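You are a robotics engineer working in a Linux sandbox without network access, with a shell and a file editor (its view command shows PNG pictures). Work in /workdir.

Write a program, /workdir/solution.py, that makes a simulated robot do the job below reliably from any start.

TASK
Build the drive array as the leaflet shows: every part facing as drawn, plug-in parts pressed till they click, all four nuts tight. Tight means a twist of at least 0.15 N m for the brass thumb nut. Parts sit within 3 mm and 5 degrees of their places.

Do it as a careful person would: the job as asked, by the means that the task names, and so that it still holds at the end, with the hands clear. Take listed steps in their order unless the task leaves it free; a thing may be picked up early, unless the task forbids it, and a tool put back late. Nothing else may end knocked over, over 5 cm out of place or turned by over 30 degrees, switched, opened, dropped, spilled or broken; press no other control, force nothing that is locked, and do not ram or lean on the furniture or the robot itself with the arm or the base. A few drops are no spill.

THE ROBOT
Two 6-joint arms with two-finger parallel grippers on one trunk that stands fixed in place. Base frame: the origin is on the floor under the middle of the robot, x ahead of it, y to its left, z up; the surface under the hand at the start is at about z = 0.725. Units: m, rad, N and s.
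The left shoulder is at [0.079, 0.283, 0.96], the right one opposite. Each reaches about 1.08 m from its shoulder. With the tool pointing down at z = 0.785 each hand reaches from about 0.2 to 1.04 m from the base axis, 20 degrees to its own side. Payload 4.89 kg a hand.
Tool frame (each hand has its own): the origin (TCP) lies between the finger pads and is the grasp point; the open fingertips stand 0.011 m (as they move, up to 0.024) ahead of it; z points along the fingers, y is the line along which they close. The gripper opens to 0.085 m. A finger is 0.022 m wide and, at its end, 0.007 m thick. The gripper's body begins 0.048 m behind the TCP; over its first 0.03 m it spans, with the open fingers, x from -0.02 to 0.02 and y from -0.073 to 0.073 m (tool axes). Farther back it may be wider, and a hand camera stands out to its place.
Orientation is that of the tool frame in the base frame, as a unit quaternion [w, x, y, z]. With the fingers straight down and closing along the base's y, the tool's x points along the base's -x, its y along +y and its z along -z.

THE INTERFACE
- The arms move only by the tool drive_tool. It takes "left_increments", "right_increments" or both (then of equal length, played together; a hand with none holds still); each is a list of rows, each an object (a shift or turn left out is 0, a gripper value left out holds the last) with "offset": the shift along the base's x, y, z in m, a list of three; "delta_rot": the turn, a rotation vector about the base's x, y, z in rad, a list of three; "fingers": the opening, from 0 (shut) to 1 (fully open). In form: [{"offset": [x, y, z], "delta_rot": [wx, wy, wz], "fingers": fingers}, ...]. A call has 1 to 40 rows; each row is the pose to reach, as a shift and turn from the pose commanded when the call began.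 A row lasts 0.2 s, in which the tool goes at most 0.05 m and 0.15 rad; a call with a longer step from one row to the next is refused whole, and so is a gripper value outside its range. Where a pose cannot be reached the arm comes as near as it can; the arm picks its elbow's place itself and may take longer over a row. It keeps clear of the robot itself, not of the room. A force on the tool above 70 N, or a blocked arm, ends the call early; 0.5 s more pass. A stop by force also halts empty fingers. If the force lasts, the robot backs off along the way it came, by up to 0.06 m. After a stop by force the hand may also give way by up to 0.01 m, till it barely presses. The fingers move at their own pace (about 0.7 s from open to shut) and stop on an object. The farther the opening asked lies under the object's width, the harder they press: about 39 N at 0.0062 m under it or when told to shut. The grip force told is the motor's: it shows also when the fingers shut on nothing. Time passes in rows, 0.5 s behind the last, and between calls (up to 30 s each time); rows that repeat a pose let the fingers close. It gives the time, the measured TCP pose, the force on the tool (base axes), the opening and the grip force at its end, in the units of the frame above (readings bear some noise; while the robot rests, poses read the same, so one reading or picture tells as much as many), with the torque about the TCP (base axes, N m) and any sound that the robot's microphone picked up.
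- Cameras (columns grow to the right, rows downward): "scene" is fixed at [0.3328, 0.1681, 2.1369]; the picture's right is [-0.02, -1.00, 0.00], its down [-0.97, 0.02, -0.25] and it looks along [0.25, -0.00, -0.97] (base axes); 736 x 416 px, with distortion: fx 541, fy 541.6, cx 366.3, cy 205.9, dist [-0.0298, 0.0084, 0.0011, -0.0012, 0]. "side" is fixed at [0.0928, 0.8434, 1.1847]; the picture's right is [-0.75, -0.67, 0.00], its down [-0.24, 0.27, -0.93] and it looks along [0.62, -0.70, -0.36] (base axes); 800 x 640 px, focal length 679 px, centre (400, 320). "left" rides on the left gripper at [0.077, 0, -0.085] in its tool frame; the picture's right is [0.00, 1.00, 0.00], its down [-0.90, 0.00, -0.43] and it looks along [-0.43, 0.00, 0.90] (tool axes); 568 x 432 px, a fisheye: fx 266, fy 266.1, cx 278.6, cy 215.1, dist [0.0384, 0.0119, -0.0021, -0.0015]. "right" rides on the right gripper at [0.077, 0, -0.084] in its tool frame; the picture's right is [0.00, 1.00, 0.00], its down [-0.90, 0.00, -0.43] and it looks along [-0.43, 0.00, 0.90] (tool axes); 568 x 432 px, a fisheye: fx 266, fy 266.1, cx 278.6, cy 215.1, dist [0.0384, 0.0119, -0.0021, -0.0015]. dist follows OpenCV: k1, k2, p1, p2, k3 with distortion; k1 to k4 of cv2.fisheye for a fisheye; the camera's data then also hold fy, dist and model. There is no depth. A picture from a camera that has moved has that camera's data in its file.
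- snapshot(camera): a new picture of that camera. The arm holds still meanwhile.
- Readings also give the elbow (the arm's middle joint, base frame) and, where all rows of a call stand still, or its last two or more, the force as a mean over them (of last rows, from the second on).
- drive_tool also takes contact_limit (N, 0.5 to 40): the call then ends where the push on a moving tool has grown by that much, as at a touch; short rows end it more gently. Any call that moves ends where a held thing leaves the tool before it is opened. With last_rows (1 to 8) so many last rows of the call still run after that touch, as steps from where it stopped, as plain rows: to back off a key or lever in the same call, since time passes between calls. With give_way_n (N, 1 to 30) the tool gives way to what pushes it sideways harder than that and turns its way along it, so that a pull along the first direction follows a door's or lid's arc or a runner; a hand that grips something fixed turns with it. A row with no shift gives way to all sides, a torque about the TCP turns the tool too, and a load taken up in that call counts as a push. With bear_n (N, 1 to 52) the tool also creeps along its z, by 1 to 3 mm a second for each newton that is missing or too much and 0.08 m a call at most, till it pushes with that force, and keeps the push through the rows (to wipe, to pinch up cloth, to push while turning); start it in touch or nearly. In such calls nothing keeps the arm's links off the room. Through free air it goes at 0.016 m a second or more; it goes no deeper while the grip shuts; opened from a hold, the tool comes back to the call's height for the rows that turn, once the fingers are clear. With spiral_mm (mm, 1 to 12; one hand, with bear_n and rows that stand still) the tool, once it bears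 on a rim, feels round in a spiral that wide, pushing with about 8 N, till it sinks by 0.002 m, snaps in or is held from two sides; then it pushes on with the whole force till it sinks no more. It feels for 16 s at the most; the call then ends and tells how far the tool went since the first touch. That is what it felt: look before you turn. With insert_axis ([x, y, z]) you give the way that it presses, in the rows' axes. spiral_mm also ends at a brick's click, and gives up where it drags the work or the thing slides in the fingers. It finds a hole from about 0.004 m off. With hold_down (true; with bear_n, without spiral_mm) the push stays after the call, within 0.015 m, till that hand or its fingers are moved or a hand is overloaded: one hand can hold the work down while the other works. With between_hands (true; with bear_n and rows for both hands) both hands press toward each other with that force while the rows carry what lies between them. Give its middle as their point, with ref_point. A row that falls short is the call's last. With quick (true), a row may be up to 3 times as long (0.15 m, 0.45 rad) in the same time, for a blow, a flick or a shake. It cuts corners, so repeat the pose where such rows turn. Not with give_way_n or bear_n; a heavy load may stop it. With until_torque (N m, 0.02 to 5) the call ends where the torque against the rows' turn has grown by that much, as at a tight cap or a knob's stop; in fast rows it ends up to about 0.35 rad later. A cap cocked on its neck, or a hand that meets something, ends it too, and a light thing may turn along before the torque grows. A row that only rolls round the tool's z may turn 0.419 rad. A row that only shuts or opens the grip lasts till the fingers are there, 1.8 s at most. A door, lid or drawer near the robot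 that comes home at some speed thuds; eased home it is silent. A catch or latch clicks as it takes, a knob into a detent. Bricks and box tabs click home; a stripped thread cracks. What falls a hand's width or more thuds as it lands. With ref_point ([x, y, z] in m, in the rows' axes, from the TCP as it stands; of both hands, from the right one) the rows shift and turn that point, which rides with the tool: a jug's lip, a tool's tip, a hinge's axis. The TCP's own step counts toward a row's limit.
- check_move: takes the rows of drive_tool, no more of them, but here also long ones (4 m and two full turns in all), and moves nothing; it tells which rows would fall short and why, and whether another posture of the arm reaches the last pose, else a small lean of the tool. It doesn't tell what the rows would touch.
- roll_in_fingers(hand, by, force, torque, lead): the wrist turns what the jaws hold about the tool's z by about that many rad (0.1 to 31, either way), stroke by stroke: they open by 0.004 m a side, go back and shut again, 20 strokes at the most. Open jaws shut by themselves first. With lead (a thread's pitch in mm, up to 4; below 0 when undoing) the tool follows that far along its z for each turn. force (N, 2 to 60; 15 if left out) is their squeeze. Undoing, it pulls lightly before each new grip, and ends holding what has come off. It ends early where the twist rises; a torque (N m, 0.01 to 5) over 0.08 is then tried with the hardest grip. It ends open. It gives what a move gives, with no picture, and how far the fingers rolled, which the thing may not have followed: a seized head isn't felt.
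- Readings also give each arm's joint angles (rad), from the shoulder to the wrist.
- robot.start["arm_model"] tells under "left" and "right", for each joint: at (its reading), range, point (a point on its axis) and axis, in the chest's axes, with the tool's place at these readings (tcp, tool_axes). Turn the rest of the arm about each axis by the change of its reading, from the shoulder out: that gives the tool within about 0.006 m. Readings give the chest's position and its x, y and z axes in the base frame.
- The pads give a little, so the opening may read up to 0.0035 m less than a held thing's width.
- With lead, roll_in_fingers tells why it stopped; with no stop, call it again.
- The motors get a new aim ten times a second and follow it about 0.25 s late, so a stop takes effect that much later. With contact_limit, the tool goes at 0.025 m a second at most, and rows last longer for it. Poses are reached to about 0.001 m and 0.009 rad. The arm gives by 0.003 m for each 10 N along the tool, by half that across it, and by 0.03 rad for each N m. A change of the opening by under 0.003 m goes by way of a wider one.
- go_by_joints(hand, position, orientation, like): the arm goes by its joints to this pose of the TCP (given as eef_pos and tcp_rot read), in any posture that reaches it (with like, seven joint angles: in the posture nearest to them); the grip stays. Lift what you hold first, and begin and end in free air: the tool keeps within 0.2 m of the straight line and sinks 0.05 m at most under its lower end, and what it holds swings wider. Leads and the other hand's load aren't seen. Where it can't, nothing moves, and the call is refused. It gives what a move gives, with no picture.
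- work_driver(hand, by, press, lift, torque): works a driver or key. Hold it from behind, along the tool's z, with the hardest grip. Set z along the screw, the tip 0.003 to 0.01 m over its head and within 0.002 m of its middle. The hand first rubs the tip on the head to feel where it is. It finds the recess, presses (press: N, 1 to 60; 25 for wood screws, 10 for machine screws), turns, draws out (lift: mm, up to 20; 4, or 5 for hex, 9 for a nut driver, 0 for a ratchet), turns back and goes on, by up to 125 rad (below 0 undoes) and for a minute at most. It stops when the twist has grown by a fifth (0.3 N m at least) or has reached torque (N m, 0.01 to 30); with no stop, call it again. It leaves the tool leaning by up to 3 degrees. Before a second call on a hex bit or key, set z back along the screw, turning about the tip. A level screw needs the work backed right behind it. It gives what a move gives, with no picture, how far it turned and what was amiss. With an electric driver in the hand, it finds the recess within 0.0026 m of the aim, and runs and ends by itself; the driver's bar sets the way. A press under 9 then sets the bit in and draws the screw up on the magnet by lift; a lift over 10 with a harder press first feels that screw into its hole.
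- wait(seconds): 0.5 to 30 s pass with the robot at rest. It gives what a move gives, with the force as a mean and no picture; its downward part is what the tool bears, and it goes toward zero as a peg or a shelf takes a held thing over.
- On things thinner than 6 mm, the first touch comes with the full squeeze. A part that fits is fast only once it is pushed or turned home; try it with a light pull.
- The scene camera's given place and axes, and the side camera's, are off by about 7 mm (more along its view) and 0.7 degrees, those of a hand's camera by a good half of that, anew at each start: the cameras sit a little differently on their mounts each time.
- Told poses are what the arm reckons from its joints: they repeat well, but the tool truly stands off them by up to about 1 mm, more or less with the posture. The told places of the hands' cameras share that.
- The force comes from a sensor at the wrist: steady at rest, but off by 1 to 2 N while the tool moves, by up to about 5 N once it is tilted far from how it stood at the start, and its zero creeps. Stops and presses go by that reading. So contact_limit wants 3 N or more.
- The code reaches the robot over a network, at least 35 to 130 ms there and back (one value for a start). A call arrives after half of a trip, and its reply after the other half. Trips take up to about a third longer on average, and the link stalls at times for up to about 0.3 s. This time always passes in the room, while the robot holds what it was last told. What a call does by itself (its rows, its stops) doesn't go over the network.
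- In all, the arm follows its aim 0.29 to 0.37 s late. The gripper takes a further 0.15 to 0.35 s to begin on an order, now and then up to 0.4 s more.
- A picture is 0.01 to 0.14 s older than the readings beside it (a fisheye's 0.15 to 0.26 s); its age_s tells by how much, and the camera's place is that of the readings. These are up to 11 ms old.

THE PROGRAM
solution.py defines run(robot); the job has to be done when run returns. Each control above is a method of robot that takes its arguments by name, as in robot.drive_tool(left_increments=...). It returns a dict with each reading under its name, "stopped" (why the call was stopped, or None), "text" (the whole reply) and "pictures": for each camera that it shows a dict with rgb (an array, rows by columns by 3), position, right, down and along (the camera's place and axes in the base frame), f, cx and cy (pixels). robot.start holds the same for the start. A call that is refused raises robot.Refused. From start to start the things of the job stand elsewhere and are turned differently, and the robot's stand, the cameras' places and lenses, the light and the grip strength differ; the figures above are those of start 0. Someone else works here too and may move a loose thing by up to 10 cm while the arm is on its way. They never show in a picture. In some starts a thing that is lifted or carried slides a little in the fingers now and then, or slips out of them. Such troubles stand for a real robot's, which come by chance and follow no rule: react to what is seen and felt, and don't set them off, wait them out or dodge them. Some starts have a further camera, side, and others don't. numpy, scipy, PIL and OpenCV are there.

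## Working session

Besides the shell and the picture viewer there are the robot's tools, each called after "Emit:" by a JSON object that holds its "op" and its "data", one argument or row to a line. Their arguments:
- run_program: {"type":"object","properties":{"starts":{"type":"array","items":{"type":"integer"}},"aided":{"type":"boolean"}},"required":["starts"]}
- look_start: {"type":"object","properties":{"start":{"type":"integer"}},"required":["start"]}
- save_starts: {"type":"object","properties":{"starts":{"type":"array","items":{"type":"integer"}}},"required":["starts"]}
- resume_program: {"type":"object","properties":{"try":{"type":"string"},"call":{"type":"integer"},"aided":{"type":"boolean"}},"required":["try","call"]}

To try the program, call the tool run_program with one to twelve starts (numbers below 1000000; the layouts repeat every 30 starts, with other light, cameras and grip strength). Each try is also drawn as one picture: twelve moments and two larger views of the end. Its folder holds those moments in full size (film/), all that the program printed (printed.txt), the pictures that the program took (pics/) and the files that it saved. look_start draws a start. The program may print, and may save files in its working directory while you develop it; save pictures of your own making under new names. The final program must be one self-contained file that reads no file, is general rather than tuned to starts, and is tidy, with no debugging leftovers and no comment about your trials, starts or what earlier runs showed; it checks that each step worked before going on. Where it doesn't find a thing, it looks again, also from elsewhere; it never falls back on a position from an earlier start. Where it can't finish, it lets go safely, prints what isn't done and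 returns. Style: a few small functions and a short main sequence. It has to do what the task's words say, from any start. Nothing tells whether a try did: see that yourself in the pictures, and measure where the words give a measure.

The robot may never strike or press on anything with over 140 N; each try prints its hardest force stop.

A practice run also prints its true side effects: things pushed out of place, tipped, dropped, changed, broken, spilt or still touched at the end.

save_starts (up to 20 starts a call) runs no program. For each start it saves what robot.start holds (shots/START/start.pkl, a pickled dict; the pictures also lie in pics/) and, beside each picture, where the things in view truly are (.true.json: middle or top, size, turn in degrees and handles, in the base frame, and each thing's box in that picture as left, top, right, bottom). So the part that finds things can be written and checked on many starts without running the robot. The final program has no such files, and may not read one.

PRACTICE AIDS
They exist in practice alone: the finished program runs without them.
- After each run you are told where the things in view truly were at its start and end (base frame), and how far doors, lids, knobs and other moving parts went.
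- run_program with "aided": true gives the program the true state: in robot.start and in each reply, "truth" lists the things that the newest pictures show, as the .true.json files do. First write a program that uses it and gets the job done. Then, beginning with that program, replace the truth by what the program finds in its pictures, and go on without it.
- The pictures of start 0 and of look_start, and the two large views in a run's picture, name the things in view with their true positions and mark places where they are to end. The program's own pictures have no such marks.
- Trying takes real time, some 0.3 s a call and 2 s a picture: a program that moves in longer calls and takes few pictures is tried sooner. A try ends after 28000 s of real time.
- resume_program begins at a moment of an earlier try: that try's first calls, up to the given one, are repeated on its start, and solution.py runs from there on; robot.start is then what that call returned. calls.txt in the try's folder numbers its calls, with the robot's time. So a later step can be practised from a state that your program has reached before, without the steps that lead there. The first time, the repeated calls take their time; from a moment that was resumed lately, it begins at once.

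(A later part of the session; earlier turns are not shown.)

```bash
cd /workdir && ls && wc -l src/*.py && cat src/a_head.py src/b_models.py
```

```text
ba.py
base_dev.py
build.sh
cal24.pkl
cal9.pkl
core.py
dv.py
exp1.py
exp2.py
exp3.py
exp4.py
exp_head.py
faces.py
geo.py
leaf.py
lf.py
m1.py
m2.py
m3.py
ortho.py
pics
pl.py
pp.sh
runs
sheet.py
shots
show.py
solution.py
src
start0
sv.py
sv2.py
sweep.pkl
sweep.py
t1.py
t2.py
t3.py
t4.py
tr.py
v
v1.py
   61 src/a_head.py
  233 src/b_models.py
  205 src/c_vision.py
  168 src/c_xfind.py
  121 src/d_arm.py
   81 src/f_plan.py
   60 src/g_bench.py
  929 total
"""Builds the drive array as its leaflet shows.

Every thing is a small model of coloured solids. The models are fitted to the edges in the
pictures to find the things, and the same models keep the hands clear of them. The kit's own
axes: x to the right, y to the back, z up, with the origin in the middle of the underside.
"""
import collections
import functools
import itertools

import cv2
import numpy as np
from scipy.optimize import least_squares
from scipy.spatial.transform import Rotation

MM = 0.001
TABLE = 0.725
X, Y, Z = np.eye(3)


class Trouble(Exception):
    """A step did not work."""


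# ---------------------------------------------------------------- poses

def pose_of(place=(0, 0, 0), turn=(0, 0, 0)):
    pose = np.eye(4)
    pose[:3, :3] = Rotation.from_rotvec(turn).as_matrix()
    pose[:3, 3] = place
    return pose


def shifted(pose, shift):
    return pose_of(shift) @ pose


def turned(pose, turn):
    """The pose turned about its own origin, by a rotation vector in the room's axes."""
    return pose_of(pose[:3, 3], turn) @ shifted(pose, -pose[:3, 3])


def carry(pose, points):
    return np.asarray(points) @ pose[:3, :3].T + pose[:3, 3]


def turn_between(start, end):
    return Rotation.from_matrix(end[:3, :3] @ start[:3, :3].T).as_rotvec()


def yaw_of(pose):
    return np.arctan2(pose[1, 0], pose[0, 0])


def unit(vectors):
    return vectors / (np.linalg.norm(vectors, axis=-1, keepdims=True) + 1e-12)


inverse = np.linalg.inv
length = np.linalg.norm


# ---------------------------------------------------------------- models (sizes in mm)

# Colours as shares of the table's white. UNSEEN solids hide things and are kept clear of,
# but their looks are not relied on.
WHITE, UNSEEN = (1, 1, 1), (np.nan,) * 3
BLACK, DARK, STEEL, BRIGHT = (.12, .12, .12), (.22, .22, .22), (.55, .56, .58), (.8, .8, .82)
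GREEN, CREAM, SLATE, BLUE = (.1, .32, .18), (.72, .68, .55), (.3, .37, .47), (.1, .27, .65)
YELLOW, BRASS, COPPER, ORANGE = (.95, .75, .1), (.7, .5, .12), (.55, .25, .12), (.75, .35, .12)
PURPLE, RED = (.45, .17, .65), (.55, .12, .12)


def box(x, y, wide, deep, low, high, colour, round_about=-1):
    """A solid: a box, or a cylinder about the given axis."""
    return x - wide / 2, y - deep / 2, low, x + wide / 2, y + deep / 2, high, *colour, round_about


def frame(x, y, wide, deep, low, high, colour, wall=2.5):
    """Four walls, by their outer size."""
    return ([box(x + s * (wide - wall) / 2, y, wall, deep, low, high, colour) for s in (-1, 1)]
            + [box(x, y + s * (deep - wall) / 2, wide, wall, low, high, colour) for s in (-1, 1)])


def guides(x, y, wide, deep, low, high, colour, lips=8):
    """Two channels that hold an upright part by its ends, by their outer size."""
    return [solid for s in (-1, 1) for solid in (
        box(x + s * (wide - 2.5) / 2, y, 2.5, deep, low, high, colour),
        box(x + s * (wide - lips) / 2, y - deep / 2 + 1, lips, 2, low, high, colour),
        box(x + s * (wide - lips) / 2, y + deep / 2 - 1, lips, 2, low, high, colour))]


def drive_cage(x, y, low, high, colour):
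    """Two ribbed walls with four slots between them."""
    ribs = [(-28, 12.5), (0, 12.5), (28, 12.5), (-50.5, 2), (50.5, 2)]
    return [solid for s in (-1, 1) for solid in (
        box(x, y + s * 37.8, 103, 2, low, high, colour),
        *[box(x + at, y + s * 33.5, wide, 7, low, high, colour) for at, wide in ribs])]


class Model:
    """A set of solids."""

    def __init__(self, solids):
        rows = np.array(solids, float)
        self.low, self.high = rows[:, :3] * MM, rows[:, 3:6] * MM
        self.colour, self.round = rows[:, 6:9], rows[:, 9].astype(int)
        self.middles, self.halves = (self.low + self.high) / 2, (self.high - self.low) / 2
        self.middle = (self.low.min(0) + self.high.max(0)) / 2
        self.size = self.high.max(0) - self.low.min(0)
        self.radius = length(self.size) / 2

    def outline(self):
        """Points along the edges, and the tangents there."""
        seen = np.flatnonzero(np.isfinite(self.colour[:, 0]))
        return np.hsplit(np.vstack([self.edges(i, MM + self.radius / 70) for i in seen]), 2)

    def edges(self, i, spacing):
        middle, half, rows = self.middles[i], self.halves[i], []
        for axis in range(3):
            a, b, c = np.roll(np.diag(half), -axis, axis=0)
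            if self.round[i] < 0:
                count = int(2 * half[axis] / spacing)
                rows += [[*(middle + a * (2 * k + 1 - count) / count + b * s + c * t), *unit(a)]
                         for k in range(count) for s in (-1, 1) for t in (-1, 1)]
            elif self.round[i] == axis:
                for t in np.linspace(0, 2 * np.pi, max(12, int(7 * length(b) / spacing)), False):
                    rows += [[*(middle + a * s + b * np.cos(t) + c * np.sin(t)),
                              *unit(c * np.cos(t) - b * np.sin(t))] for s in (-1, 1)]
        return np.reshape(rows, (-1, 6))


POSTS = [(-106, 71), (106, -71), (106, 71), (-106, -71)]
SOLIDS = {
    'base': [
        box(0, 0, 200, 130, 0, 3, UNSEEN), box(0, 0, 231, 161, 3, 21.5, DARK),
        box(0, 0, 229.5, 159.5, 21, 22.6, GREEN),
        box(66.2, 28, 30, 30, 22, 26, BRIGHT),
        *frame(66.1, 28, 44.6, 44.6, 22, 31.5, BLACK, 2), *frame(66.1, 64.1, 55.3, 23.7, 22, 32.5, BLACK),
        *[solid for y in (-5.2, -26.2) for solid in (
            box(64, y, 72, 8.5, 22, 32.5, CREAM), *guides(64, y, 74.5, 10, 22, 42.5, CREAM, 6))],
        box(64, -47.2, 48, 6.4, 22, 32.5, BLACK), *guides(64, -47.3, 76, 7.7, 22, 50.5, BLACK, 6),
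        *frame(64, -69.6, 17.4, 10, 22, 35.5, BRIGHT, 2),
        *guides(-65, 50, 67, 21.6, 22, 51.5, BLACK), *guides(3, 50, 67, 21.6, 22, 51.5, BLACK),
        *guides(-38.2, -66.1, 119, 13, 22, 51.5, BLACK), *drive_cage(-40.2, -12, 22, 67, STEEL),
        *[box(x, -12, 9.8, 48.6, 22, 26.5, BLACK) for x in (-82, -54, -26, 2)],
        *[box(x, y, 11, 11, 22, 136, UNSEEN, 2) for x, y in POSTS],
        *[box(x, y, 6, 6, 136, 149, UNSEEN, 2) for x, y in POSTS]],
    'tray': [
        box(0, 0, 168, 150, 0, 8, SLATE), *guides(0, 60, 119, 12, 8, 20, SLATE),
        *[solid for x in (-41, 41) for solid in guides(x, 22, 67, 21, 8, 20, SLATE)],
        *[solid for x in (-41, 41) for solid in guides(x, -56, 75, 10, 8, 20, SLATE)],
        *guides(-38, -20, 76, 8, 8, 20, SLATE), *frame(42, -20, 18, 11, 8, 18, SLATE)],
    'rack': [box(0, 0, 124, 86, 0, 8, SLATE), box(0, 0, 84, 60, 7, 8.2, BLACK), *drive_cage(0, 0, 8, 24, SLATE)],
    'battery': [box(0, 0, 50, 18, 0, 20, YELLOW), box(17.5, 0, 5, 18.4, 0, 20.2, BLACK)],
    'memory module': [box(0, 0, 68, 4, 0, 30, BLUE)],
    'heat sink': [box(0, 0, 40, 40, 0, 24, COPPER)],
    'boot stick': [box(0, 0, 17, 8, 12, 41, PURPLE), box(0, 0, 12, 4.5, 0, 12, BRIGHT)],
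    'controller card': [box(0, 0, 70, 1.6, 0, 54, RED), box(-12, -4, 30, 7, 15, 47, UNSEEN)],
    'fan': [box(0, 0, 60, 15, 0, 60, BLACK), box(0, -7.5, 20, 0.4, 20, 40, ORANGE, 1)],
    'dust filter': [box(0, 0, 112, 6, 0, 56, WHITE), box(0, 0, 104, 6.2, 4, 52, DARK)],
    'drive': [box(0, 0, 9.5, 70, 0, 100, (.9, .9, .92)), box(4.5, 0, 0.6, 70, 0, 100, (.2, .26, .24)),
              box(-4.5, 0, 0.6, 70, 0, 82, (.62, .62, .62)), box(-4.5, 0, 0.6, 70, 82, 100, (.2, .38, .6))],
    'top plate': [
        box(0, 0, 230, 160, 0, 3, STEEL), box(0, 0, 93, 13, 20, 28, BLACK),
        *[box(x, 0, 12, 13, 3, 20, BLACK) for x in (-40, 40)],
        *[box(x, y, 4, 36, 2, 3.1, BLACK) for x in range(-81, 82, 9) for y in (-42, 42)],
        *[box(x, y, 8, 8, 0, 3.1, UNSEEN, 2) for x, y in POSTS]],
    'nut': [box(0, 0, 22, 22, 6, 14, BRASS, 2), box(0, 0, 12, 12, 0, 6, UNSEEN, 2),
            box(0, 0, 6, 6, 0, 14.1, BLACK, 2)],
    'leaflet': [
        box(0, 0, 420, 300, -30, 0, WHITE), box(121, -105, 96, 66, 0, 0.1, STEEL),
        *[box(x, -30, 4, 258, 0, 0.1, DARK) for x in (-202, 40, 202)],
        *[box(x, 13, 4, 172, 0, 0.1, DARK) for x in (-121, -40, 121)],
        *[box(0, y, 404, 4, 0, 0.1, DARK) for y in (-142, -56, 30, 117)]],
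    'room': [box(0, 0, 4000, 4000, -50, 0, WHITE), box(0, 350, 4000, 60, 0, 2000, WHITE)],
}

# How many turns about the upright leave a part as it was.
SYMMETRY = {'heat sink': 2, 'top plate': 2, 'nut': 8}

# What the tray and the rack hold, and where (mm).
HOLDS = {
    'tray': (('memory module', -41, -56, 8), ('memory module', 41, -56, 8),
             ('controller card', -38, -20, 8), ('boot stick', 42, -20, 8), ('dust filter', 0, 60, 8)),
    'rack': tuple(('drive', x, 0, 8) for x in (-42, -14, 14, 42)),
}


@functools.cache
def model_of(kind, load=()):
    """A thing's model, together with the parts that it carries."""
    return Model(SOLIDS[kind] + [np.add(solid, [*place, *place, 0, 0, 0, 0])
                                 for part, *place in load for solid in SOLIDS[part]])


def fingertip(opening):
    """How far the fingertips stand ahead of the TCP (m) at this opening (m)."""
    return np.sqrt(0.0575 ** 2 - (opening / 2 - 0.0057) ** 2) - 0.033


@functools.cache
def gripper(opening):
    """The hand's solids in the tool frame."""
    pad, tip, swing = opening / 2 / MM, fingertip(opening) / MM, opening / 0.085
    solids = [box(0, 0, 40, 76, -100, -48, UNSEEN), box(-43, 0, 26, 30, -118, -80, UNSEEN),
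              box(55, 0, 46, 10, -125, -102, UNSEEN), box(0, 0, 76, 44, -290, -98, UNSEEN),
              box(0, 0, 44, 76, -290, -98, UNSEEN), box(0, 0, 62, 62, -290, -98, UNSEEN)]
    outer = np.linspace((pad + 25, tip - 50), (55.5 + 7 * swing, -65 - 22 * swing), 7)
    inner = np.linspace((pad + 8, tip - 44), (13, -76), 7)
    for s in (-1, 1):
        solids += [box(0, s * (pad + 3.6), 22, 7.2, tip - 10, tip, UNSEEN),
                   box(0, s * (pad + 6), 22, 12, tip - 38, tip - 10, UNSEEN),
                   box(0, s * (pad + 14), 30, 20, tip - 52, tip - 38, UNSEEN),
                   *[box(0, s * y, 39, 14, z - 7, z + 7, UNSEEN) for y, z in inner[:5]],
                   box(0, s * 45, 30, 20, -92, -60, UNSEEN),
                   *[box(0, s * y, 30, 15, z - 7, z + 7, UNSEEN) for y, z in outer]]
    return Model(solids)


CAMERA_BOX = Model([box(82, 0, 38, 28, -115, -81, UNSEEN)])


class Thing:
    """A thing at a pose. Its load lists the parts that it carries, as (kind, x, y, z)."""

    def __init__(self, kind, pose, load=(), shape=None):
        self.kind, self.pose, self.load, self.shape = kind, pose, load, shape

    @property
    def model(self):
        return self.shape or model_of(self.kind, self.load)

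    @property
    def middle(self):
        return carry(self.pose, self.model.middle)

    def at(self, pose):
        return Thing(self.kind, pose, self.load, self.shape)

    def part(self, slot):
        """The part in a slot of this thing, or, with no slot, the thing itself."""
        return Thing(slot[0], self.pose @ pose_of(np.array(slot[1:]) * MM)) if slot else self


def cast(origin, rays, things):
    """How far each ray goes, and the colour that it meets."""
    depth, colour = np.full(len(rays), np.inf), np.ones((len(rays), 3))
    for thing in things:
        model, towards = thing.model, thing.middle - origin
        near = np.flatnonzero(length(np.cross(rays, towards), axis=1) < model.radius)
        if not near.size:
            continue
        start = carry(inverse(thing.pose), origin)
        way = (rays[near] @ thing.pose[:3, :3]).T[:, :, None] + 1e-12
        a, b = (model.low - start).T[:, None] / way, (model.high - start).T[:, None] / way
        enter, leave = np.minimum(a, b).max(0), np.maximum(a, b).min(0)
        for i in np.flatnonzero(model.round >= 0):
            across = np.arange(3) != model.round[i]
            off, flat = (start - model.middles[i])[across], way[across, :, 0]
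            square = (flat ** 2).sum(0)
            closest = -off @ flat / square
            chord = closest ** 2 - (off @ off - model.halves[i][across][0] ** 2) / square
            chord = np.sign(chord) * np.sqrt(abs(chord))
            enter[:, i] = np.maximum(enter[:, i], closest - chord)
            leave[:, i] = np.minimum(leave[:, i], closest + chord)
        enter[(enter > leave) | (enter < 0)] = np.inf
        first, reach = enter.argmin(1), enter.min(1)
        nearer = reach < depth[near]
        depth[near[nearer]], colour[near[nearer]] = reach[nearer], model.colour[first[nearer]]
    return depth, colour


def gap(thing, others, enough=0.02):
    """The least gap between a thing and the others (below 0 where they overlap)."""
    least, mine = enough, thing.pose[:3, :3].T
    for other in others:
        if length(thing.middle - other.middle) > thing.model.radius + other.model.radius + least:
            continue
        theirs = other.pose[:3, :3].T
        crossed = np.cross(mine[:, None], theirs).reshape(9, 3)
        axes = np.vstack([mine, theirs, unit(crossed[length(crossed, axis=1) > 0.01])]).T
        apart = (carry(thing.pose, thing.model.middles) @ axes)[:, None] \
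            - carry(other.pose, other.model.middles) @ axes
        spans = (thing.model.halves @ abs(mine @ axes))[:, None] \
            + other.model.halves @ abs(theirs @ axes)
        least = min(least, (abs(apart) - spans).max(2).min())
    return least


def lowest(things):
    return min((carry(thing.pose, thing.model.middles)[:, 2]
                - thing.model.halves @ abs(thing.pose[2, :3])).min() for thing in things)
```

```bash
cd /workdir && cat src/c_vision.py src/c_xfind.py
```

```text
# ---------------------------------------------------------------- fitting models to pictures

class View:
    """A picture, scaled so that the table is white, with its camera."""

    def __init__(self, picture, mount=None, hands=()):
        self.told = pose_of(picture['position'])
        self.told[:3, :3] = Rotation.from_matrix(
            np.column_stack([picture[axis] for axis in ('right', 'down', 'along')])).as_matrix()
        self.pose, self.hands = self.told if mount is None else self.told @ mount, list(hands)
        self.focus = np.array([picture['f'], picture.get('fy', picture['f'])])
        self.centre = np.array([picture['cx'], picture['cy']])
        self.fisheye = picture.get('model') == 'fisheye'
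        self.dist = np.array(picture.get('dist', np.zeros(5)), float)
        rgb = cv2.GaussianBlur(picture['rgb'].astype(np.float32), (0, 0), 0.7)
        pixels = rgb[::4, ::4].reshape(-1, 3)
        lightness = pixels.min(1)
        low, high = np.percentile(lightness, (80, 92))
        self.image = rgb / np.median(pixels[(lightness >= low) & (lightness <= high)], axis=0)

    @property
    def eye(self):
        return self.pose[:3, 3]

    def distort(self, flat):
        """Points of the ideal picture plane as the lens shows them."""
        k, square = self.dist, (flat ** 2).sum(-1, keepdims=True)
        if self.fisheye:
            return flat * (1 + square * (k[0] + square * (k[1] + square * (k[2] + square * k[3]))))
        return (flat * (1 + square * (k[0] + square * (k[1] + square * k[4])))
                + 2 * flat * (flat @ k[[3, 2]])[..., None] + square * k[[3, 2]])

    def project(self, points):
        local = (points - self.eye) @ self.pose[:3, :3]
        flat, ahead = local[..., :2], local[..., 2:]
        if self.fisheye:
            flat = unit(flat) * np.arctan2(length(flat, axis=-1, keepdims=True), ahead)
        else:
            flat = flat / np.maximum(ahead, 1e-3)
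        return self.distort(flat) * self.focus + self.centre

    def rays(self, pixels):
        shown = flat = (pixels - self.centre) / self.focus
        for _ in range(6):
            flat = flat + shown - self.distort(flat)
        angle = length(flat, axis=-1, keepdims=True)
        angle = angle if self.fisheye else np.arctan(angle)
        return np.concatenate([unit(flat) * np.sin(angle), np.cos(angle)], -1) @ self.pose[:3, :3].T

    def inside(self, pixels):
        inside = ((pixels > 3) & (pixels < np.array(self.image.shape[1::-1]) - 4)).all(-1)
        return inside & (length(pixels - self.centre, axis=-1) < 280) if self.fisheye else inside

    def colours(self, pixels):
        pixels = np.asarray(pixels, np.float32)
        return cv2.remap(self.image, pixels, None, cv2.INTER_LINEAR, borderMode=cv2.BORDER_REPLICATE)

    def shows(self, points):
        """The colour seen towards each point, and whether it is in the picture."""
        pixels = self.project(points)
        return self.colours(pixels.reshape(-1, *pixels.shape[-2:])).reshape(points.shape), self.inside(pixels)

    def expects(self, points, things):
        """For each point: whether the things hide it, the colour they show, how steeply it is seen."""
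        away = points - self.eye
        depth, colour = cast(self.eye, unit(away).reshape(-1, 3), [*things, *self.hands])
        hidden = depth.reshape(away.shape[:-1]) < length(away, axis=-1) - 0.005
        return hidden, colour.reshape(away.shape), -unit(away)[..., 2]


class Edges:
    """The edge points of a thing that a view should show, with the change of colour at each."""

    def __init__(self, view, thing, others):
        local, tangents = thing.model.outline
        points = carry(thing.pose, local)
        pixels = view.project(points)
        along = view.project(points + 1e-4 * tangents @ thing.pose[:3, :3].T) - pixels
        normals = unit(along[:, ::-1] * (1, -1))
        scene, keep = [thing, *others, *view.hands], np.flatnonzero(view.inside(pixels))
        away = points[keep] - view.eye
        keep = keep[cast(view.eye, unit(away), scene)[0] > length(away, axis=1) - 0.4 * MM]
        before, after = (cast(view.eye, view.rays(pixels[keep] + s * normals[keep]), scene)[1]
                         for s in (-0.8, 0.8))
        clear = length(after - before, axis=1) > 0.1
        self.view, self.change = view, (after - before)[clear]
        self.local, self.normals = local[keep[clear]], normals[keep[clear]]

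    def offsets(self, pose):
        return (self.view.project(carry(pose, self.local)) * self.normals).sum(1)

    def profile(self, pose, span):
        """How well the picture shows each edge, at half-pixel steps across it (0 to 1)."""
        steps = np.arange(-span - 2, span + 3)[:, None] / 2
        pixels = self.view.project(carry(pose, self.local))[:, None] + steps * self.normals[:, None]
        colours = self.view.colours(pixels)
        change = np.einsum('nsc,nc->ns', colours[:, 4:] - colours[:, :-4], unit(self.change))
        return np.maximum(change, 0) / (abs(change) + 0.04 + 0.15 * length(self.change, axis=1)[:, None])

    def nearest(self, pose, span):
        """The offset (pixels) and strength of the best edge near each point."""
        profile = self.profile(pose, span + 1)
        steps = np.arange(-span, span + 1)
        left, middle, right = profile[:, :-2], profile[:, 1:-1], profile[:, 2:]
        peaks = middle * ((middle >= left) & (middle > right))
        best = (peaks * (1 - 0.5 * (steps / span) ** 2)).argmax(1)
        rows = np.arange(len(best)), best
        fine = (right - left)[rows] / np.maximum((2 * middle - left - right)[rows], 1e-6) / 2
        return (steps[best] + np.clip(fine, -0.5, 0.5)) / 2, peaks[rows]


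def visible_edges(thing, views, others):
    return [edges for view in views if len((edges := Edges(view, thing, others)).local)]


def moved(thing, freedoms, amounts):
    """The thing's pose after shifts and turns about its middle (rows of six, the room's axes)."""
    step = amounts @ freedoms
    return pose_of(thing.middle + step[:3], step[3:]) @ shifted(thing.pose, -thing.middle)


def slopes(thing, seen, freedoms):
    """How far each edge point moves across its edge for each freedom (pixels)."""
    return np.vstack([np.column_stack([
        (edges.offsets(moved(thing, freedoms, 0.01 * one)) - edges.offsets(thing.pose)) / 0.01
        for one in np.eye(len(freedoms))]) for edges in seen])


def search(thing, views, others, freedoms):
    """Tries a grid over up to three freedoms; gives the best pose and its mean edge strength."""
    seen = visible_edges(thing, views, others)
    if sum(len(edges.local) for edges in seen) < 12:
        return thing, 0.0
    slope = slopes(thing, seen, freedoms)
    counts = np.clip(np.percentile(abs(slope), 90, axis=0) / 1.2, 1, 9 if len(freedoms) > 2 else 35)
    grid = np.array(list(itertools.product(*[np.linspace(-1, 1, 2 * int(n) + 1) for n in counts])))
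    span, every = int(min(2 * abs(slope).sum(1).max(), 120)) + 2, len(slope) // 400 + 1
    profile = np.vstack([edges.profile(thing.pose, span) for edges in seen])[::every]
    at = np.clip(np.rint(2 * grid @ slope[::every].T).astype(int) + span, 0, 2 * span)
    scores = profile[np.arange(len(profile)), at].mean(1)
    return thing.at(moved(thing, freedoms, grid[scores.argmax()])), scores.max()


def weighted_step(slope, offsets, strengths, sofar):
    """A robust least-squares step, drawn gently towards the first guess."""
    step = np.zeros(slope.shape[1])
    for scale in (2.0, 1.0, 0.7, 0.7):
        weights = strengths ** 2 / (1 + ((offsets - slope @ step) / scale) ** 2) ** 2
        step = np.linalg.solve(slope.T * weights @ slope + np.eye(len(step)),
                               slope.T * weights @ offsets - sofar)
    return step


def refine(thing, views, others, freedoms):
    """Settles the model on the edges; gives it and the share of its edges that are found."""
    sofar = np.zeros(len(freedoms))
    for span in (7, 5, 3):
        seen = visible_edges(thing, views, others)
        if sum(len(edges.local) for edges in seen) < 12:
            return thing, 0.0
        for _ in range(2):
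            offsets, strengths = np.hstack([edges.nearest(thing.pose, span) for edges in seen])
            slope = slopes(thing, seen, freedoms)
            step = weighted_step(slope, offsets, strengths, sofar)
            thing, sofar = thing.at(moved(thing, freedoms, step)), sofar + step
    return thing, np.mean((abs(offsets - slope @ step) < 1.2) & (strengths > 0.35))


def on_table(shift, turn):
    return np.diag([shift, shift, 0, 0, 0, turn])[[0, 1, 5]]


def any_way(shift, turn):
    return np.diag([shift] * 3 + [turn] * 3)


def fit(thing, views, others, freedoms):
    thing = search(thing, views, others, freedoms)[0]
    return refine(search(thing, views, others, freedoms / 4)[0], views, others, freedoms)


def calibrate(views, thing, others):
    """Finds the camera's error on its mount, and the thing's pose, from views from several sides."""
    marks = []
    for view in views:
        seen = fit(thing, [view], others, on_table(0.016, 0.05))[0]
        seen, share = refine(seen, [view], others, any_way(0.005, 0.02))
        if share > 0.45:
            edges = Edges(view, seen, others)
            offsets, strengths = edges.nearest(seen.pose, 3)
            marks.append((edges, edges.offsets(seen.pose) + offsets, strengths))
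    if len(marks) < 3:
        raise Trouble(f'the {thing.kind} is not seen well enough')

    def misses(amounts):
        pose = moved(thing, on_table(1, 1), amounts[6:])
        for view in views:
            view.pose = view.told @ pose_of(amounts[:3], amounts[3:6])
        return np.concatenate([amounts[:6] / 0.002, *[
            (edges.offsets(pose) - found) * strengths for edges, found, strengths in marks]])

    amounts = least_squares(misses, np.zeros(9), x_scale=0.01).x
    amounts = least_squares(misses, amounts, x_scale=0.01, loss='cauchy', f_scale=0.5).x
    return pose_of(amounts[:3], amounts[3:6]), thing.at(moved(thing, on_table(1, 1), amounts[6:]))

# ---------------------------------------------------------------- finding things

# The patch that gives a thing away: its colour, its height and its half width (mm).
MARKS = {'base': (GREEN, 23, 70), 'tray': (SLATE, 8, 60), 'rack': (SLATE, 30, 50),
         'top plate': (STEEL, 3, 60), 'heat sink': (COPPER, 18, 16), 'battery': (YELLOW, 15, 11),
         'fan': (BLACK, 35, 14), 'nut': (BRASS, 11, 8)}
LEANS = {'fan': (0, 1.05, -1.05)}
PITCHES = {'rack': 0.028, 'top plate': 0.009}
SURE, CERTAIN = 0.35, {'fan': 0.7, 'rack': 0.38}
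SPREAD = np.random.default_rng(0).uniform(-0.5, 0.5, (600, 3))


def spots_in(thing, count, margin=0.0):
    return carry(thing.pose, thing.model.middle + (thing.model.size + margin) * SPREAD[:count])


def table_grid(centre, reach, cell, height=0.0):
    steps = np.arange(-reach, reach + cell / 2, cell)
    return np.stack(np.meshgrid(centre[0] + steps, centre[1] + steps, TABLE + height), -1)[:, :, 0]


def tone(colours):
    """Hue and saturation, with lightness counting for less."""
    level = np.mean(colours, -1, keepdims=True)
    return np.concatenate([(colours - level) / (level + 0.1), 0.4 * np.log(level + 0.1)], -1)


def likeness(seen, colour, behind):
    """Near 1 where what is seen differs from what lies behind as the colour does, else near 0."""
    change, expected = tone(seen) - tone(behind), tone(colour) - tone(behind)
    aligned = np.maximum((unit(change) * unit(expected)).sum(-1), 0) ** 8
    ratio = length(change, axis=-1) / (length(expected, axis=-1) + 0.02)
    return aligned * np.minimum(np.minimum(1.6 * ratio, 2 / (ratio + 0.01)), 1)


def agreement(thing, views, others):
    """How well the pictures show the thing's colours in its place (0 to 1)."""
    spots, likes = spots_in(thing, 600), []
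    for view in views:
        colour, behind = view.expects(spots, [thing, *others])[1], view.expects(spots, others)[1]
        seen, inside = view.shows(spots)
        likes += list(likeness(seen, colour, behind)[inside & (length(colour - behind, axis=1) > 0.15)])
    return np.mean(likes) if len(likes) > 30 else 0.0


def bare(places, radius, views, others):
    """The share of a ring around each place that shows the white table or a known thing."""
    angles = np.linspace(0, 2 * np.pi, 12, False)[:, None]
    rings = places[:, None] * (1, 1, 0) + radius * (np.cos(angles) * X + np.sin(angles) * Y) + TABLE * Z
    white, weight = 0.0, 0.01
    for view in views:
        (seen, inside), (hidden, behind, steep) = view.shows(rings), view.expects(rings, others)
        worth = inside * np.where(hidden, 0.2, 1) * steep * np.isfinite(behind[..., 0])
        white += worth * (hidden | (seen.min(-1) > np.maximum(0.55, 0.8 * seen.max(-1))))
        weight += worth
    return (white / weight).mean(1)


def patches(kind, views, others, centre, reach):
    """The places, likeliest first, of a thing's patch of colour that no other thing accounts for."""
    colour, height, half = MARKS[kind]
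    cell = max(half * MM / 3, reach / 120)
    grid, like, weight = table_grid(centre, reach, cell, height * MM), 0, 0.3
    for view in views:
        (seen, inside), (hidden, behind, steep) = view.shows(grid), view.expects(grid, others)
        like += (inside & ~hidden) * steep * np.nan_to_num(likeness(seen, np.array(colour), behind))
        weight += (inside & ~hidden) * steep
    near, wide = (cv2.GaussianBlur(like / weight, (0, 0), spread * half * MM / cell) for spread in (0.7, 2.2))
    stands_out = near - 1.3 * wide
    peaks = (stands_out == cv2.dilate(stands_out, np.ones((7, 7)))) & (stands_out > 0.015)
    places = grid[peaks][np.argsort(-stands_out[peaks])]
    return places[bare(places, model_of(kind).radius + 0.015, views, others) > 0.5] if len(places) else []


def stood(thing, place, turn):
    """The thing turned as given, with its middle over a place, resting at the table's height."""
    pose = pose_of(place) @ turn @ pose_of(-thing.model.middle)
    return thing.at(shifted(pose, (TABLE - lowest([thing.at(pose)])) * Z))


def best_views(thing, views, others):
    """The views that show the most of a thing."""
    spots = spots_in(thing, 60)
    worths = [np.mean(view.shows(spots)[1] & ~view.expects(spots, others)[0]) ** 2
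              / length(thing.middle - view.eye) for view in views]
    count = 5 if thing.kind == 'nut' else 3
    return [views[k] for k in np.argsort(worths)[::-1][:count] if worths[k] >= 0.4 * max(worths)]


def slid(thing, views, others, reach):
    """The thing slid over the table to where the pictures are most like it, and how like that is."""
    spots, likes = spots_in(thing, 200, 0.025), 0
    shifts = (table_grid((0, 0), 4, 1) * (reach / 4, reach / 4, 0)).reshape(-1, 3)
    for view in views:
        expected = tone(view.expects(spots, [thing, *others])[1])
        known = np.isfinite(expected[:, 0]) & view.shows(spots)[1]
        if known.sum() > 30:
            seen = tone(view.shows(spots[known] + shifts[:, None])[0])
            seen, expected = (a - a.mean(-2, keepdims=True) for a in (seen, expected[known]))
            likes += unit(seen.reshape(len(shifts), -1)) @ unit(expected.ravel()) / len(views)
    return thing.at(shifted(thing.pose, shifts[np.argmax(likes)])), np.max(likes)


def facing(thing, views, others):
    """The thing or the same turned half round, whichever the pictures show."""
    twin, spots, lead = thing.at(thing.pose @ pose_of(turn=np.pi * Z)), spots_in(thing, 600), 0.0
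    for view in views:
        seen, inside = view.shows(spots)
        own, other = (length(tone(seen) - tone(view.expects(spots, [one, *others])[1]), axis=1)
                      for one in (thing, twin))
        lead += np.nansum((other - own) * inside)
    return thing if lead >= 0 else twin


def judged(thing, views, others, freedoms):
    """The thing fitted to the pictures' edges, and how sure it is that it is there (0 to 1)."""
    thing, share = fit(thing, views, others, freedoms)
    if thing.kind in ('rack', 'battery', 'fan') and (twin := facing(thing, views, others)) is not thing:
        thing, share = refine(twin, views, others, freedoms)
    for step in np.array([1, -1]) * PITCHES[thing.kind] if thing.kind in PITCHES else ():
        while (beside := refine(thing.at(thing.pose @ pose_of(step * X)), views, others, freedoms))[1] > share:
            thing, share = beside
    if thing.kind == 'fan':
        thing, share = refine(thing, views, others, any_way(0.006, 0.15))
    thing.parts=(share,agreement(thing, views, others))
    return thing, share * np.sqrt(agreement(thing, views, others)) * (gap(thing, others) > -0.012)


def find_at(thing, place, views, others):
    """The thing as it fits best near a place, turned any way, and how sure that is."""
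    turns, radius, found = 24, thing.model.radius, [(thing, 0.0)]
    for lean in LEANS.get(thing.kind, [0]):
        guesses = [stood(thing, place, pose_of(turn=2 * np.pi * k / turns * Z) @ pose_of(turn=lean * X))
                   for k in range(turns // SYMMETRY.get(thing.kind, 1))]
        for reach, shown, keep in ((0.01 + 0.55 * radius, views[:2], 8), (0.004 + 0.2 * radius, views, 3)):
            ranked = sorted((slid(guess, shown, others, reach) for guess in guesses), key=lambda pair: -pair[1])
            guesses = [guess for guess, like in ranked[:keep] if like > max(0.2, 0.8 * ranked[0][1])]
        found += [judged(guess, views, others, on_table(0.004 + radius / 20, np.pi / turns)) for guess in guesses]
        if max(sure for _, sure in found) > 0.7:
            break
    return max(found, key=lambda pair: pair[1])


def find_all(thing, count, views, others, centre, reach):
    """Up to so many things of a kind within reach of a place on the table."""
    certain, likely = [], []
    thing.rest=[]
    for place in patches(thing.kind, views, others, centre, reach)[:6 + 3 * count]:
        if len(certain) < count and all(length(place - one.middle) > one.model.radius for one in certain):
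            shown = best_views(stood(thing, place, np.eye(4)), views, others + certain)
            one, sure = find_at(thing, place, shown, others + certain)
            if sure > CERTAIN.get(thing.kind, 0.45):
                certain.append(one)
            elif sure > SURE:
                likely.append((sure, one))
            else: thing.rest.append(one)
    found = certain + [one for _, one in sorted(likely, key=lambda pair: -pair[0])]
    thing.rest+=found[count:]
    return [one for k, one in enumerate(found) if gap(one, found[:k]) > -0.006][:count]


def find_leaflet(base, views):
    """The leaflet, which leans back behind the base."""
    upright = base.pose @ pose_of((0, 0.12, 0), 1.016 * X) @ pose_of(0.15 * Y)
    leeway = np.hstack([0.025 * base.pose[:3, :2].T, np.zeros((2, 3))])
    return max((search(Thing('leaflet', upright @ pose_of(x * X)), views, [base], leeway)
                for x in np.linspace(-0.12, 0.12, 7)), key=lambda found: found[1])[0]
```

```bash
cd /workdir && cat src/d_arm.py src/f_plan.py src/g_bench.py
```

```text
# ---------------------------------------------------------------- the arms

UPPER_ARM, FOREARM, WRIST_LINK, WRIST_OFFSET, HAND_LENGTH = 0.425, 0.392, 0.1, 0.134, 0.242
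WIDE_OPEN, ROLL_LIMIT = 0.085, 2.9


def pointing_down(place, yaw):
    """The tool's pose with the fingers straight down; at yaw 0 the camera is on the robot's side."""
    return pose_of(place, yaw * Z) @ pose_of(turn=np.pi * Y)


def rod(start, end, width):
    """A square rod between two points, to keep clear of."""
    turn = Rotation.align_vectors([end - start], [Z])[0].as_rotvec()
    solid = box(0, 0, width, width, -width / 2, length(end - start) / MM + width / 2, UNSEEN)
    return Thing('arm', pose_of(start, turn), shape=Model([solid]))


class Arm:
    """One arm: where it reaches, and how it is driven."""

    def __init__(self, robot, side):
        self.robot, self.side, self.inward = robot, side, -1 if side == 'left' else 1
        self.root = np.add(robot.start['chest position'], robot.start['arm_model'][side]['point'][0])
        self.mount, self.heard = None, ''
        self.held = self.hold = None  # the part in the hand, and the tool's pose in its frame
        self.read(robot.start)

    def read(self, reply):
        w, *xyz = reply[self.side + '_tcp_rot']
        self.pose = pose_of(reply[self.side + '_eef_pos'], Rotation.from_quat([*xyz, w]).as_rotvec())
        self.opening = reply[self.side + '_opening']
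        self.force = np.array(reply[self.side + '_wrist_force'])

    def call(self, control, **arguments):
        reply = getattr(self.robot, control)(**arguments)
        self.read(reply)
        return reply

    def wrist(self, pose):
        """The wrist's middle, the axis of the joint there, and the elbow's axis."""
        middle = pose[:3, 3] - HAND_LENGTH * pose[:3, 2]
        x, y, _ = middle - self.root
        pan = np.arctan2(y, x) - self.inward * np.arcsin(min(WRIST_OFFSET / np.hypot(x, y), 1))
        across = np.array([-np.sin(pan), np.cos(pan), 0])
        return middle, unit(np.cross(pose[:3, 2], across)), across

    def slack(self, pose):
        """How much farther the arm could stretch at this pose."""
        middle, axis, across = self.wrist(pose)
        end = middle - WRIST_LINK * axis - self.inward * WRIST_OFFSET * across
        return UPPER_ARM + FOREARM - length(end - self.root)

    def roll(self, pose):
        """The angle of the last joint, about the tool's z."""
        axis = self.wrist(pose)[1]
        return np.arctan2(axis @ pose[:3, 1], -axis @ pose[:3, 0])

    def reaches(self, pose, slack=0.006):
        return slack <= self.slack(pose) < 0.55 and abs(self.roll(pose)) < ROLL_LIMIT

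    def above(self, pose, height=0.0):
        """The pose, raised, and drawn towards the shoulder as far as it then has to be."""
        pose = shifted(pose, height * Z)
        while (missing := 0.004 - self.slack(pose)) > 0:
            inwards = unit((self.root - self.wrist(pose)[0]) * (1, 1, 0))
            pose = shifted(pose, (missing + MM) * inwards)
        return pose

    def body(self, pose, opening):
        """The wrist's links, the camera, the hand and what it holds, at this pose."""
        middle, axis, across = self.wrist(pose)
        knee = middle - WRIST_LINK * axis
        return [rod(middle, knee, 84), rod(knee, knee - self.inward * WRIST_OFFSET * across, 84),
                Thing('camera', pose, shape=CAMERA_BOX),
                Thing('hand', pose, shape=gripper(round(opening, 3))),
                *([self.held.at(pose @ inverse(self.hold))] if self.held else [])]

    def line(self, start, end, step=0.04):
        """Poses along a straight line; the wrist rolls the way round that its limits allow."""
        normal = np.cross(start[:3, 2], end[:3, 2])
        swing = unit(normal) * np.arctan2(length(normal), start[:3, 2] @ end[:3, 2])
        twist = turn_between(turned(start, swing), end) @ end[:3, 2]
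        twist += 2 * np.pi * round((self.roll(end) - self.roll(start) - twist) / (2 * np.pi))
        shift = end[:3, 3] - start[:3, 3]
        count = int(max(length(shift) / step, (length(swing) + abs(twist)) / 0.13)) + 1
        return [shifted(turned(start, t * swing), t * shift) @ pose_of(turn=t * twist * Z)
                for t in np.arange(1, count + 1) / count]

    def drive(self, poses, opening=None, **options):
        """Follows the poses; gives why it was stopped, if it was."""
        for first in range(0, len(poses), 22):
            rows = [{'offset': (pose - self.pose)[:3, 3].tolist(),
                     'delta_rot': turn_between(self.pose, pose).tolist()}
                    for pose in poses[first:first + 22]]
            if opening is not None:
                rows[0]['fingers'] = min(opening / WIDE_OPEN, 1)
            reply = self.call('drive_tool', **{self.side + '_increments': rows}, **options)
            self.heard += reply['text']
            if reply['stopped']:
                return reply['stopped']

    def route(self, start, way, step=0.04):
        """Poses within reach along straight lines through the given ones."""
        return [self.above(pose) for here, there in zip([start, *way], way)
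                if not np.allclose(here, there, atol=1e-5) for pose in self.line(here, there, step)]

    def follow(self, way, opening=None, step=0.04, **options):
        """Goes through the given poses. A short last row makes the arm land exactly."""
        *poses, goal = [self.pose, *self.route(self.pose, way, step)]
        back = (poses[-1] - goal)[:3, 3] if poses else np.zeros(3)
        landing = [shifted(goal, 3 * MM * unit(back))] if length(back) > 6 * MM else []
        return self.drive([*poses[1:], *landing, goal], opening, **options)

    def open_to(self, opening):
        self.drive([self.pose], opening)

    def view(self):
        picture = self.robot.snapshot(camera=self.side)['pictures'][self.side]
        return View(picture, self.mount, self.body(self.pose, self.opening)[3:])

# ---------------------------------------------------------------- planning grips

# The leaflet's steps in their order: each part, and where its underside ends up in the kit (mm).
SEATS = [('battery', 66.1, 64.1, 24), ('memory module', 64, -5.2, 25.5), ('memory module', 64, -26.2, 25.5),
         ('heat sink', 66.1, 28, 26.3), ('boot stick', 64, -69.6, 24), ('controller card', 64, -47.3, 26),
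         ('fan', -65, 50, 24), ('fan', 3, 50, 24), ('dust filter', -38.2, -66.1, 24),
         *[('drive', x, -12, 28) for x in (-82, -54, -26, 2)], ('top plate', 0, 0, 136),
         *[('nut', x, y, 139) for x, y in POSTS]]

# How a thing may be gripped: the turn of the fingers (degrees from closing along its y), the
# width there, the height of the fingertips, the places along it, and how far aside (mm).
GRIPS = {
    'battery': [(0, 18, 11, (0, -8, 8), 0)],
    'memory module': [(0, 4, 21, (0, -10, 10), 0)],
    'heat sink': [(90, 40, 12, (0, -6, 6), 0), (0, 40, 12, (0, -6, 6), 0)],
    'boot stick': [(0, 8, 27, (0,), 0), (90, 17, 27, (0,), 0)],
    'controller card': [(0, 1.6, 42, (20,), 0)],
    'fan': [(0, 15, 44, (0, -10, 10), 0), (90, 60, 42, (0,), 0)],
    'dust filter': [(0, 6, 41, (0, -18, 18, -30, 30), 0)],
    'drive': [(90, 9.5, 78, (0,), 0)],
    'top plate': [(0, 14, 14, (0,), 0)],
    'nut': [(turn, 22, 4, (0,), 0) for turn in range(0, 180, 30)],
    'base': [(0, 9, 52, (-12, -40), -46.3)],
    'tray': [(0, 11, 11, (42,), -20)],
}
TILTS = (0, 0.2, -0.2, 0.4, -0.4, 0.6, -0.6, 0.8, -0.8, 1.0, -1.0)

Grip = collections.namedtuple('Grip', 'pose width cost')
Plan = collections.namedtuple('Plan', 'arm grip opening goal release cost')


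@functools.cache
def grips_of(kind):
    """The tool's poses in a thing's frame, the plainest first; it tilts about the line of closing."""
    grips = []
    for turn, width, height, places, aside in GRIPS[kind]:
        for along, tilt, flip in itertools.product(places, TILTS, (0, np.pi)):
            tips = pointing_down(np.array([along, aside, height]) * MM, flip)
            pose = tips @ pose_of(turn=tilt * Y) @ pose_of(-fingertip(width * MM) * Z)
            cost = abs(tilt) + abs(along - places[0]) / 80 + width / 200
            grips.append(Grip(pose_of(turn=np.radians(turn) * Z) @ pose, width * MM, cost))
    return sorted(grips, key=lambda grip: grip.cost)


def twins(thing):
    """The poses in which a part lies just as it does."""
    count = SYMMETRY.get(thing.kind, 1)
    return [thing.pose @ pose_of(turn=2 * np.pi * k / count * Z) for k in range(count)]


def room_for(arm, pose, width, obstacles, rise):
    """How wide the fingers can open around a grip, and their clearance; None if it won't do."""
    if pose[2, 2] > -0.5 or abs(pose[2, 1]) > 0.2:
        return None
    if not all(arm.reaches(shifted(pose, up * Z)) for up in (0, rise)):
        return None
    for spare, wanted in ((0.018, 0.005), (0.012, 0.002), (0.007, 0.001)):
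        opening = min(width + spare, WIDE_OPEN)
        clearance = min(gap(piece, obstacles) for up in (0, 0.02, 0.045, 0.08)
                        for piece in arm.body(arm.above(pose, up), opening))
        if clearance > wanted:
            return opening, clearance


def plan_move(arms, part, goals, obstacles):
    """The best way to bring a part to one of the goals in one grip, or None. The first arm is preferred."""
    best = None
    for grip, (rank, arm) in itertools.product(grips_of(part.kind), enumerate(arms)):
        cost = grip.cost + 0.25 * rank
        if best and cost >= best.cost:
            continue
        start = room_for(arm, part.pose @ grip.pose, grip.width, obstacles, 0.03)
        for goal in goals if start else ():
            rise = np.clip(TABLE + 0.1 - goal[2, 3], 0.025, 0.06)
            if end := room_for(arm, goal @ grip.pose, grip.width, obstacles, rise):
                tight = 60 * max(0.005 - min(start[1], end[1]), 0)
                rolled = 0.02 * abs(arm.roll(goal @ grip.pose))
                if not best or cost + tight + rolled < best.cost:
                    best = Plan(arm, grip, start[0], goal, end[0], cost + tight + rolled)
    return best

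# ---------------------------------------------------------------- the bench

CARRY_HEIGHT = TABLE + 0.175

# Where the hand stands to look, in the kit's axes: x, y, z (m), and its turn (degrees).
AROUND_BASE = [(-.06, -.06, .19, 0), (-.07, 0, .19, 90), (0, .02, .19, 180), (.07, 0, .19, -90), (.06, -.06, .19, 0)]
ALONG_TABLE = [[(-.36, -.06, .25, 0), (-.12, -.12, .25, 0), (.16, -.1, .25, 0), (.34, -.02, .25, 0)],
               [(.42, .04, .22, -70), (.2, -.12, .22, -70), (-.1, .04, .22, 180), (-.4, -.1, .22, 70)]]


class Bench:
    """What is known of the things on the table, and the arms; the first is the one at work."""

    def __init__(self, robot):
        self.robot, self.things, self.base = robot, [], None
        self.arms = [Arm(robot, 'left'), Arm(robot, 'right')]

    @property
    def arm(self):
        return self.arms[0]

    def others(self, thing):
        return [other for other in self.things if other is not thing]

    def use(self, arm):
        if arm is not self.arm:
            self.park()
            self.arms.reverse()

    def park(self):
        self.travel(pointing_down((0.33, -0.5 * self.arm.inward, 1.05), 0))

    def raised(self, pose):
        """The pose, so high that the hand and what it holds pass over everything."""
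        return self.arm.above(pose, max(CARRY_HEIGHT - lowest(self.arm.body(pose, self.arm.opening)), 0))

    def travel(self, goal, opening=None):
        """Goes up, across and down to a pose, by a way that keeps clear of the leaflet."""
        arm, tall = self.arm, [thing for thing in self.things if thing.kind in ('leaflet', 'room')]
        way = [goal]
        if length((goal - arm.pose)[:2, 3]) > 0.015 or length(turn_between(arm.pose, goal)) > 0.15:
            for back in (0, 0.06, 0.12, 0.2):
                start, end = self.raised(arm.pose), self.raised(goal)
                inwards = -back * self.base.pose[:3, 1] if back else np.zeros(3)
                way = [start, shifted(start, inwards), shifted(end, inwards), end, goal]
                if all(gap(piece, tall) > 0.005 for pose in arm.route(start, way[1:4])
                       for piece in arm.body(pose, WIDE_OPEN)):
                    break
        if stopped := arm.follow(way, opening):
            raise Trouble(f'the {arm.side} arm was stopped: {stopped}')

    def look_from(self, places):
        views = []
        for *place, turn in places:
            pose = self.arm.above(self.base.pose @ pointing_down(place, np.radians(90 + turn)))
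            roll = self.arm.roll(pose)
            self.travel(pose @ pose_of(turn=(np.clip(roll, -ROLL_LIMIT, ROLL_LIMIT) - roll) * Z), WIDE_OPEN)
            views.append(self.arm.view())
        return views
```

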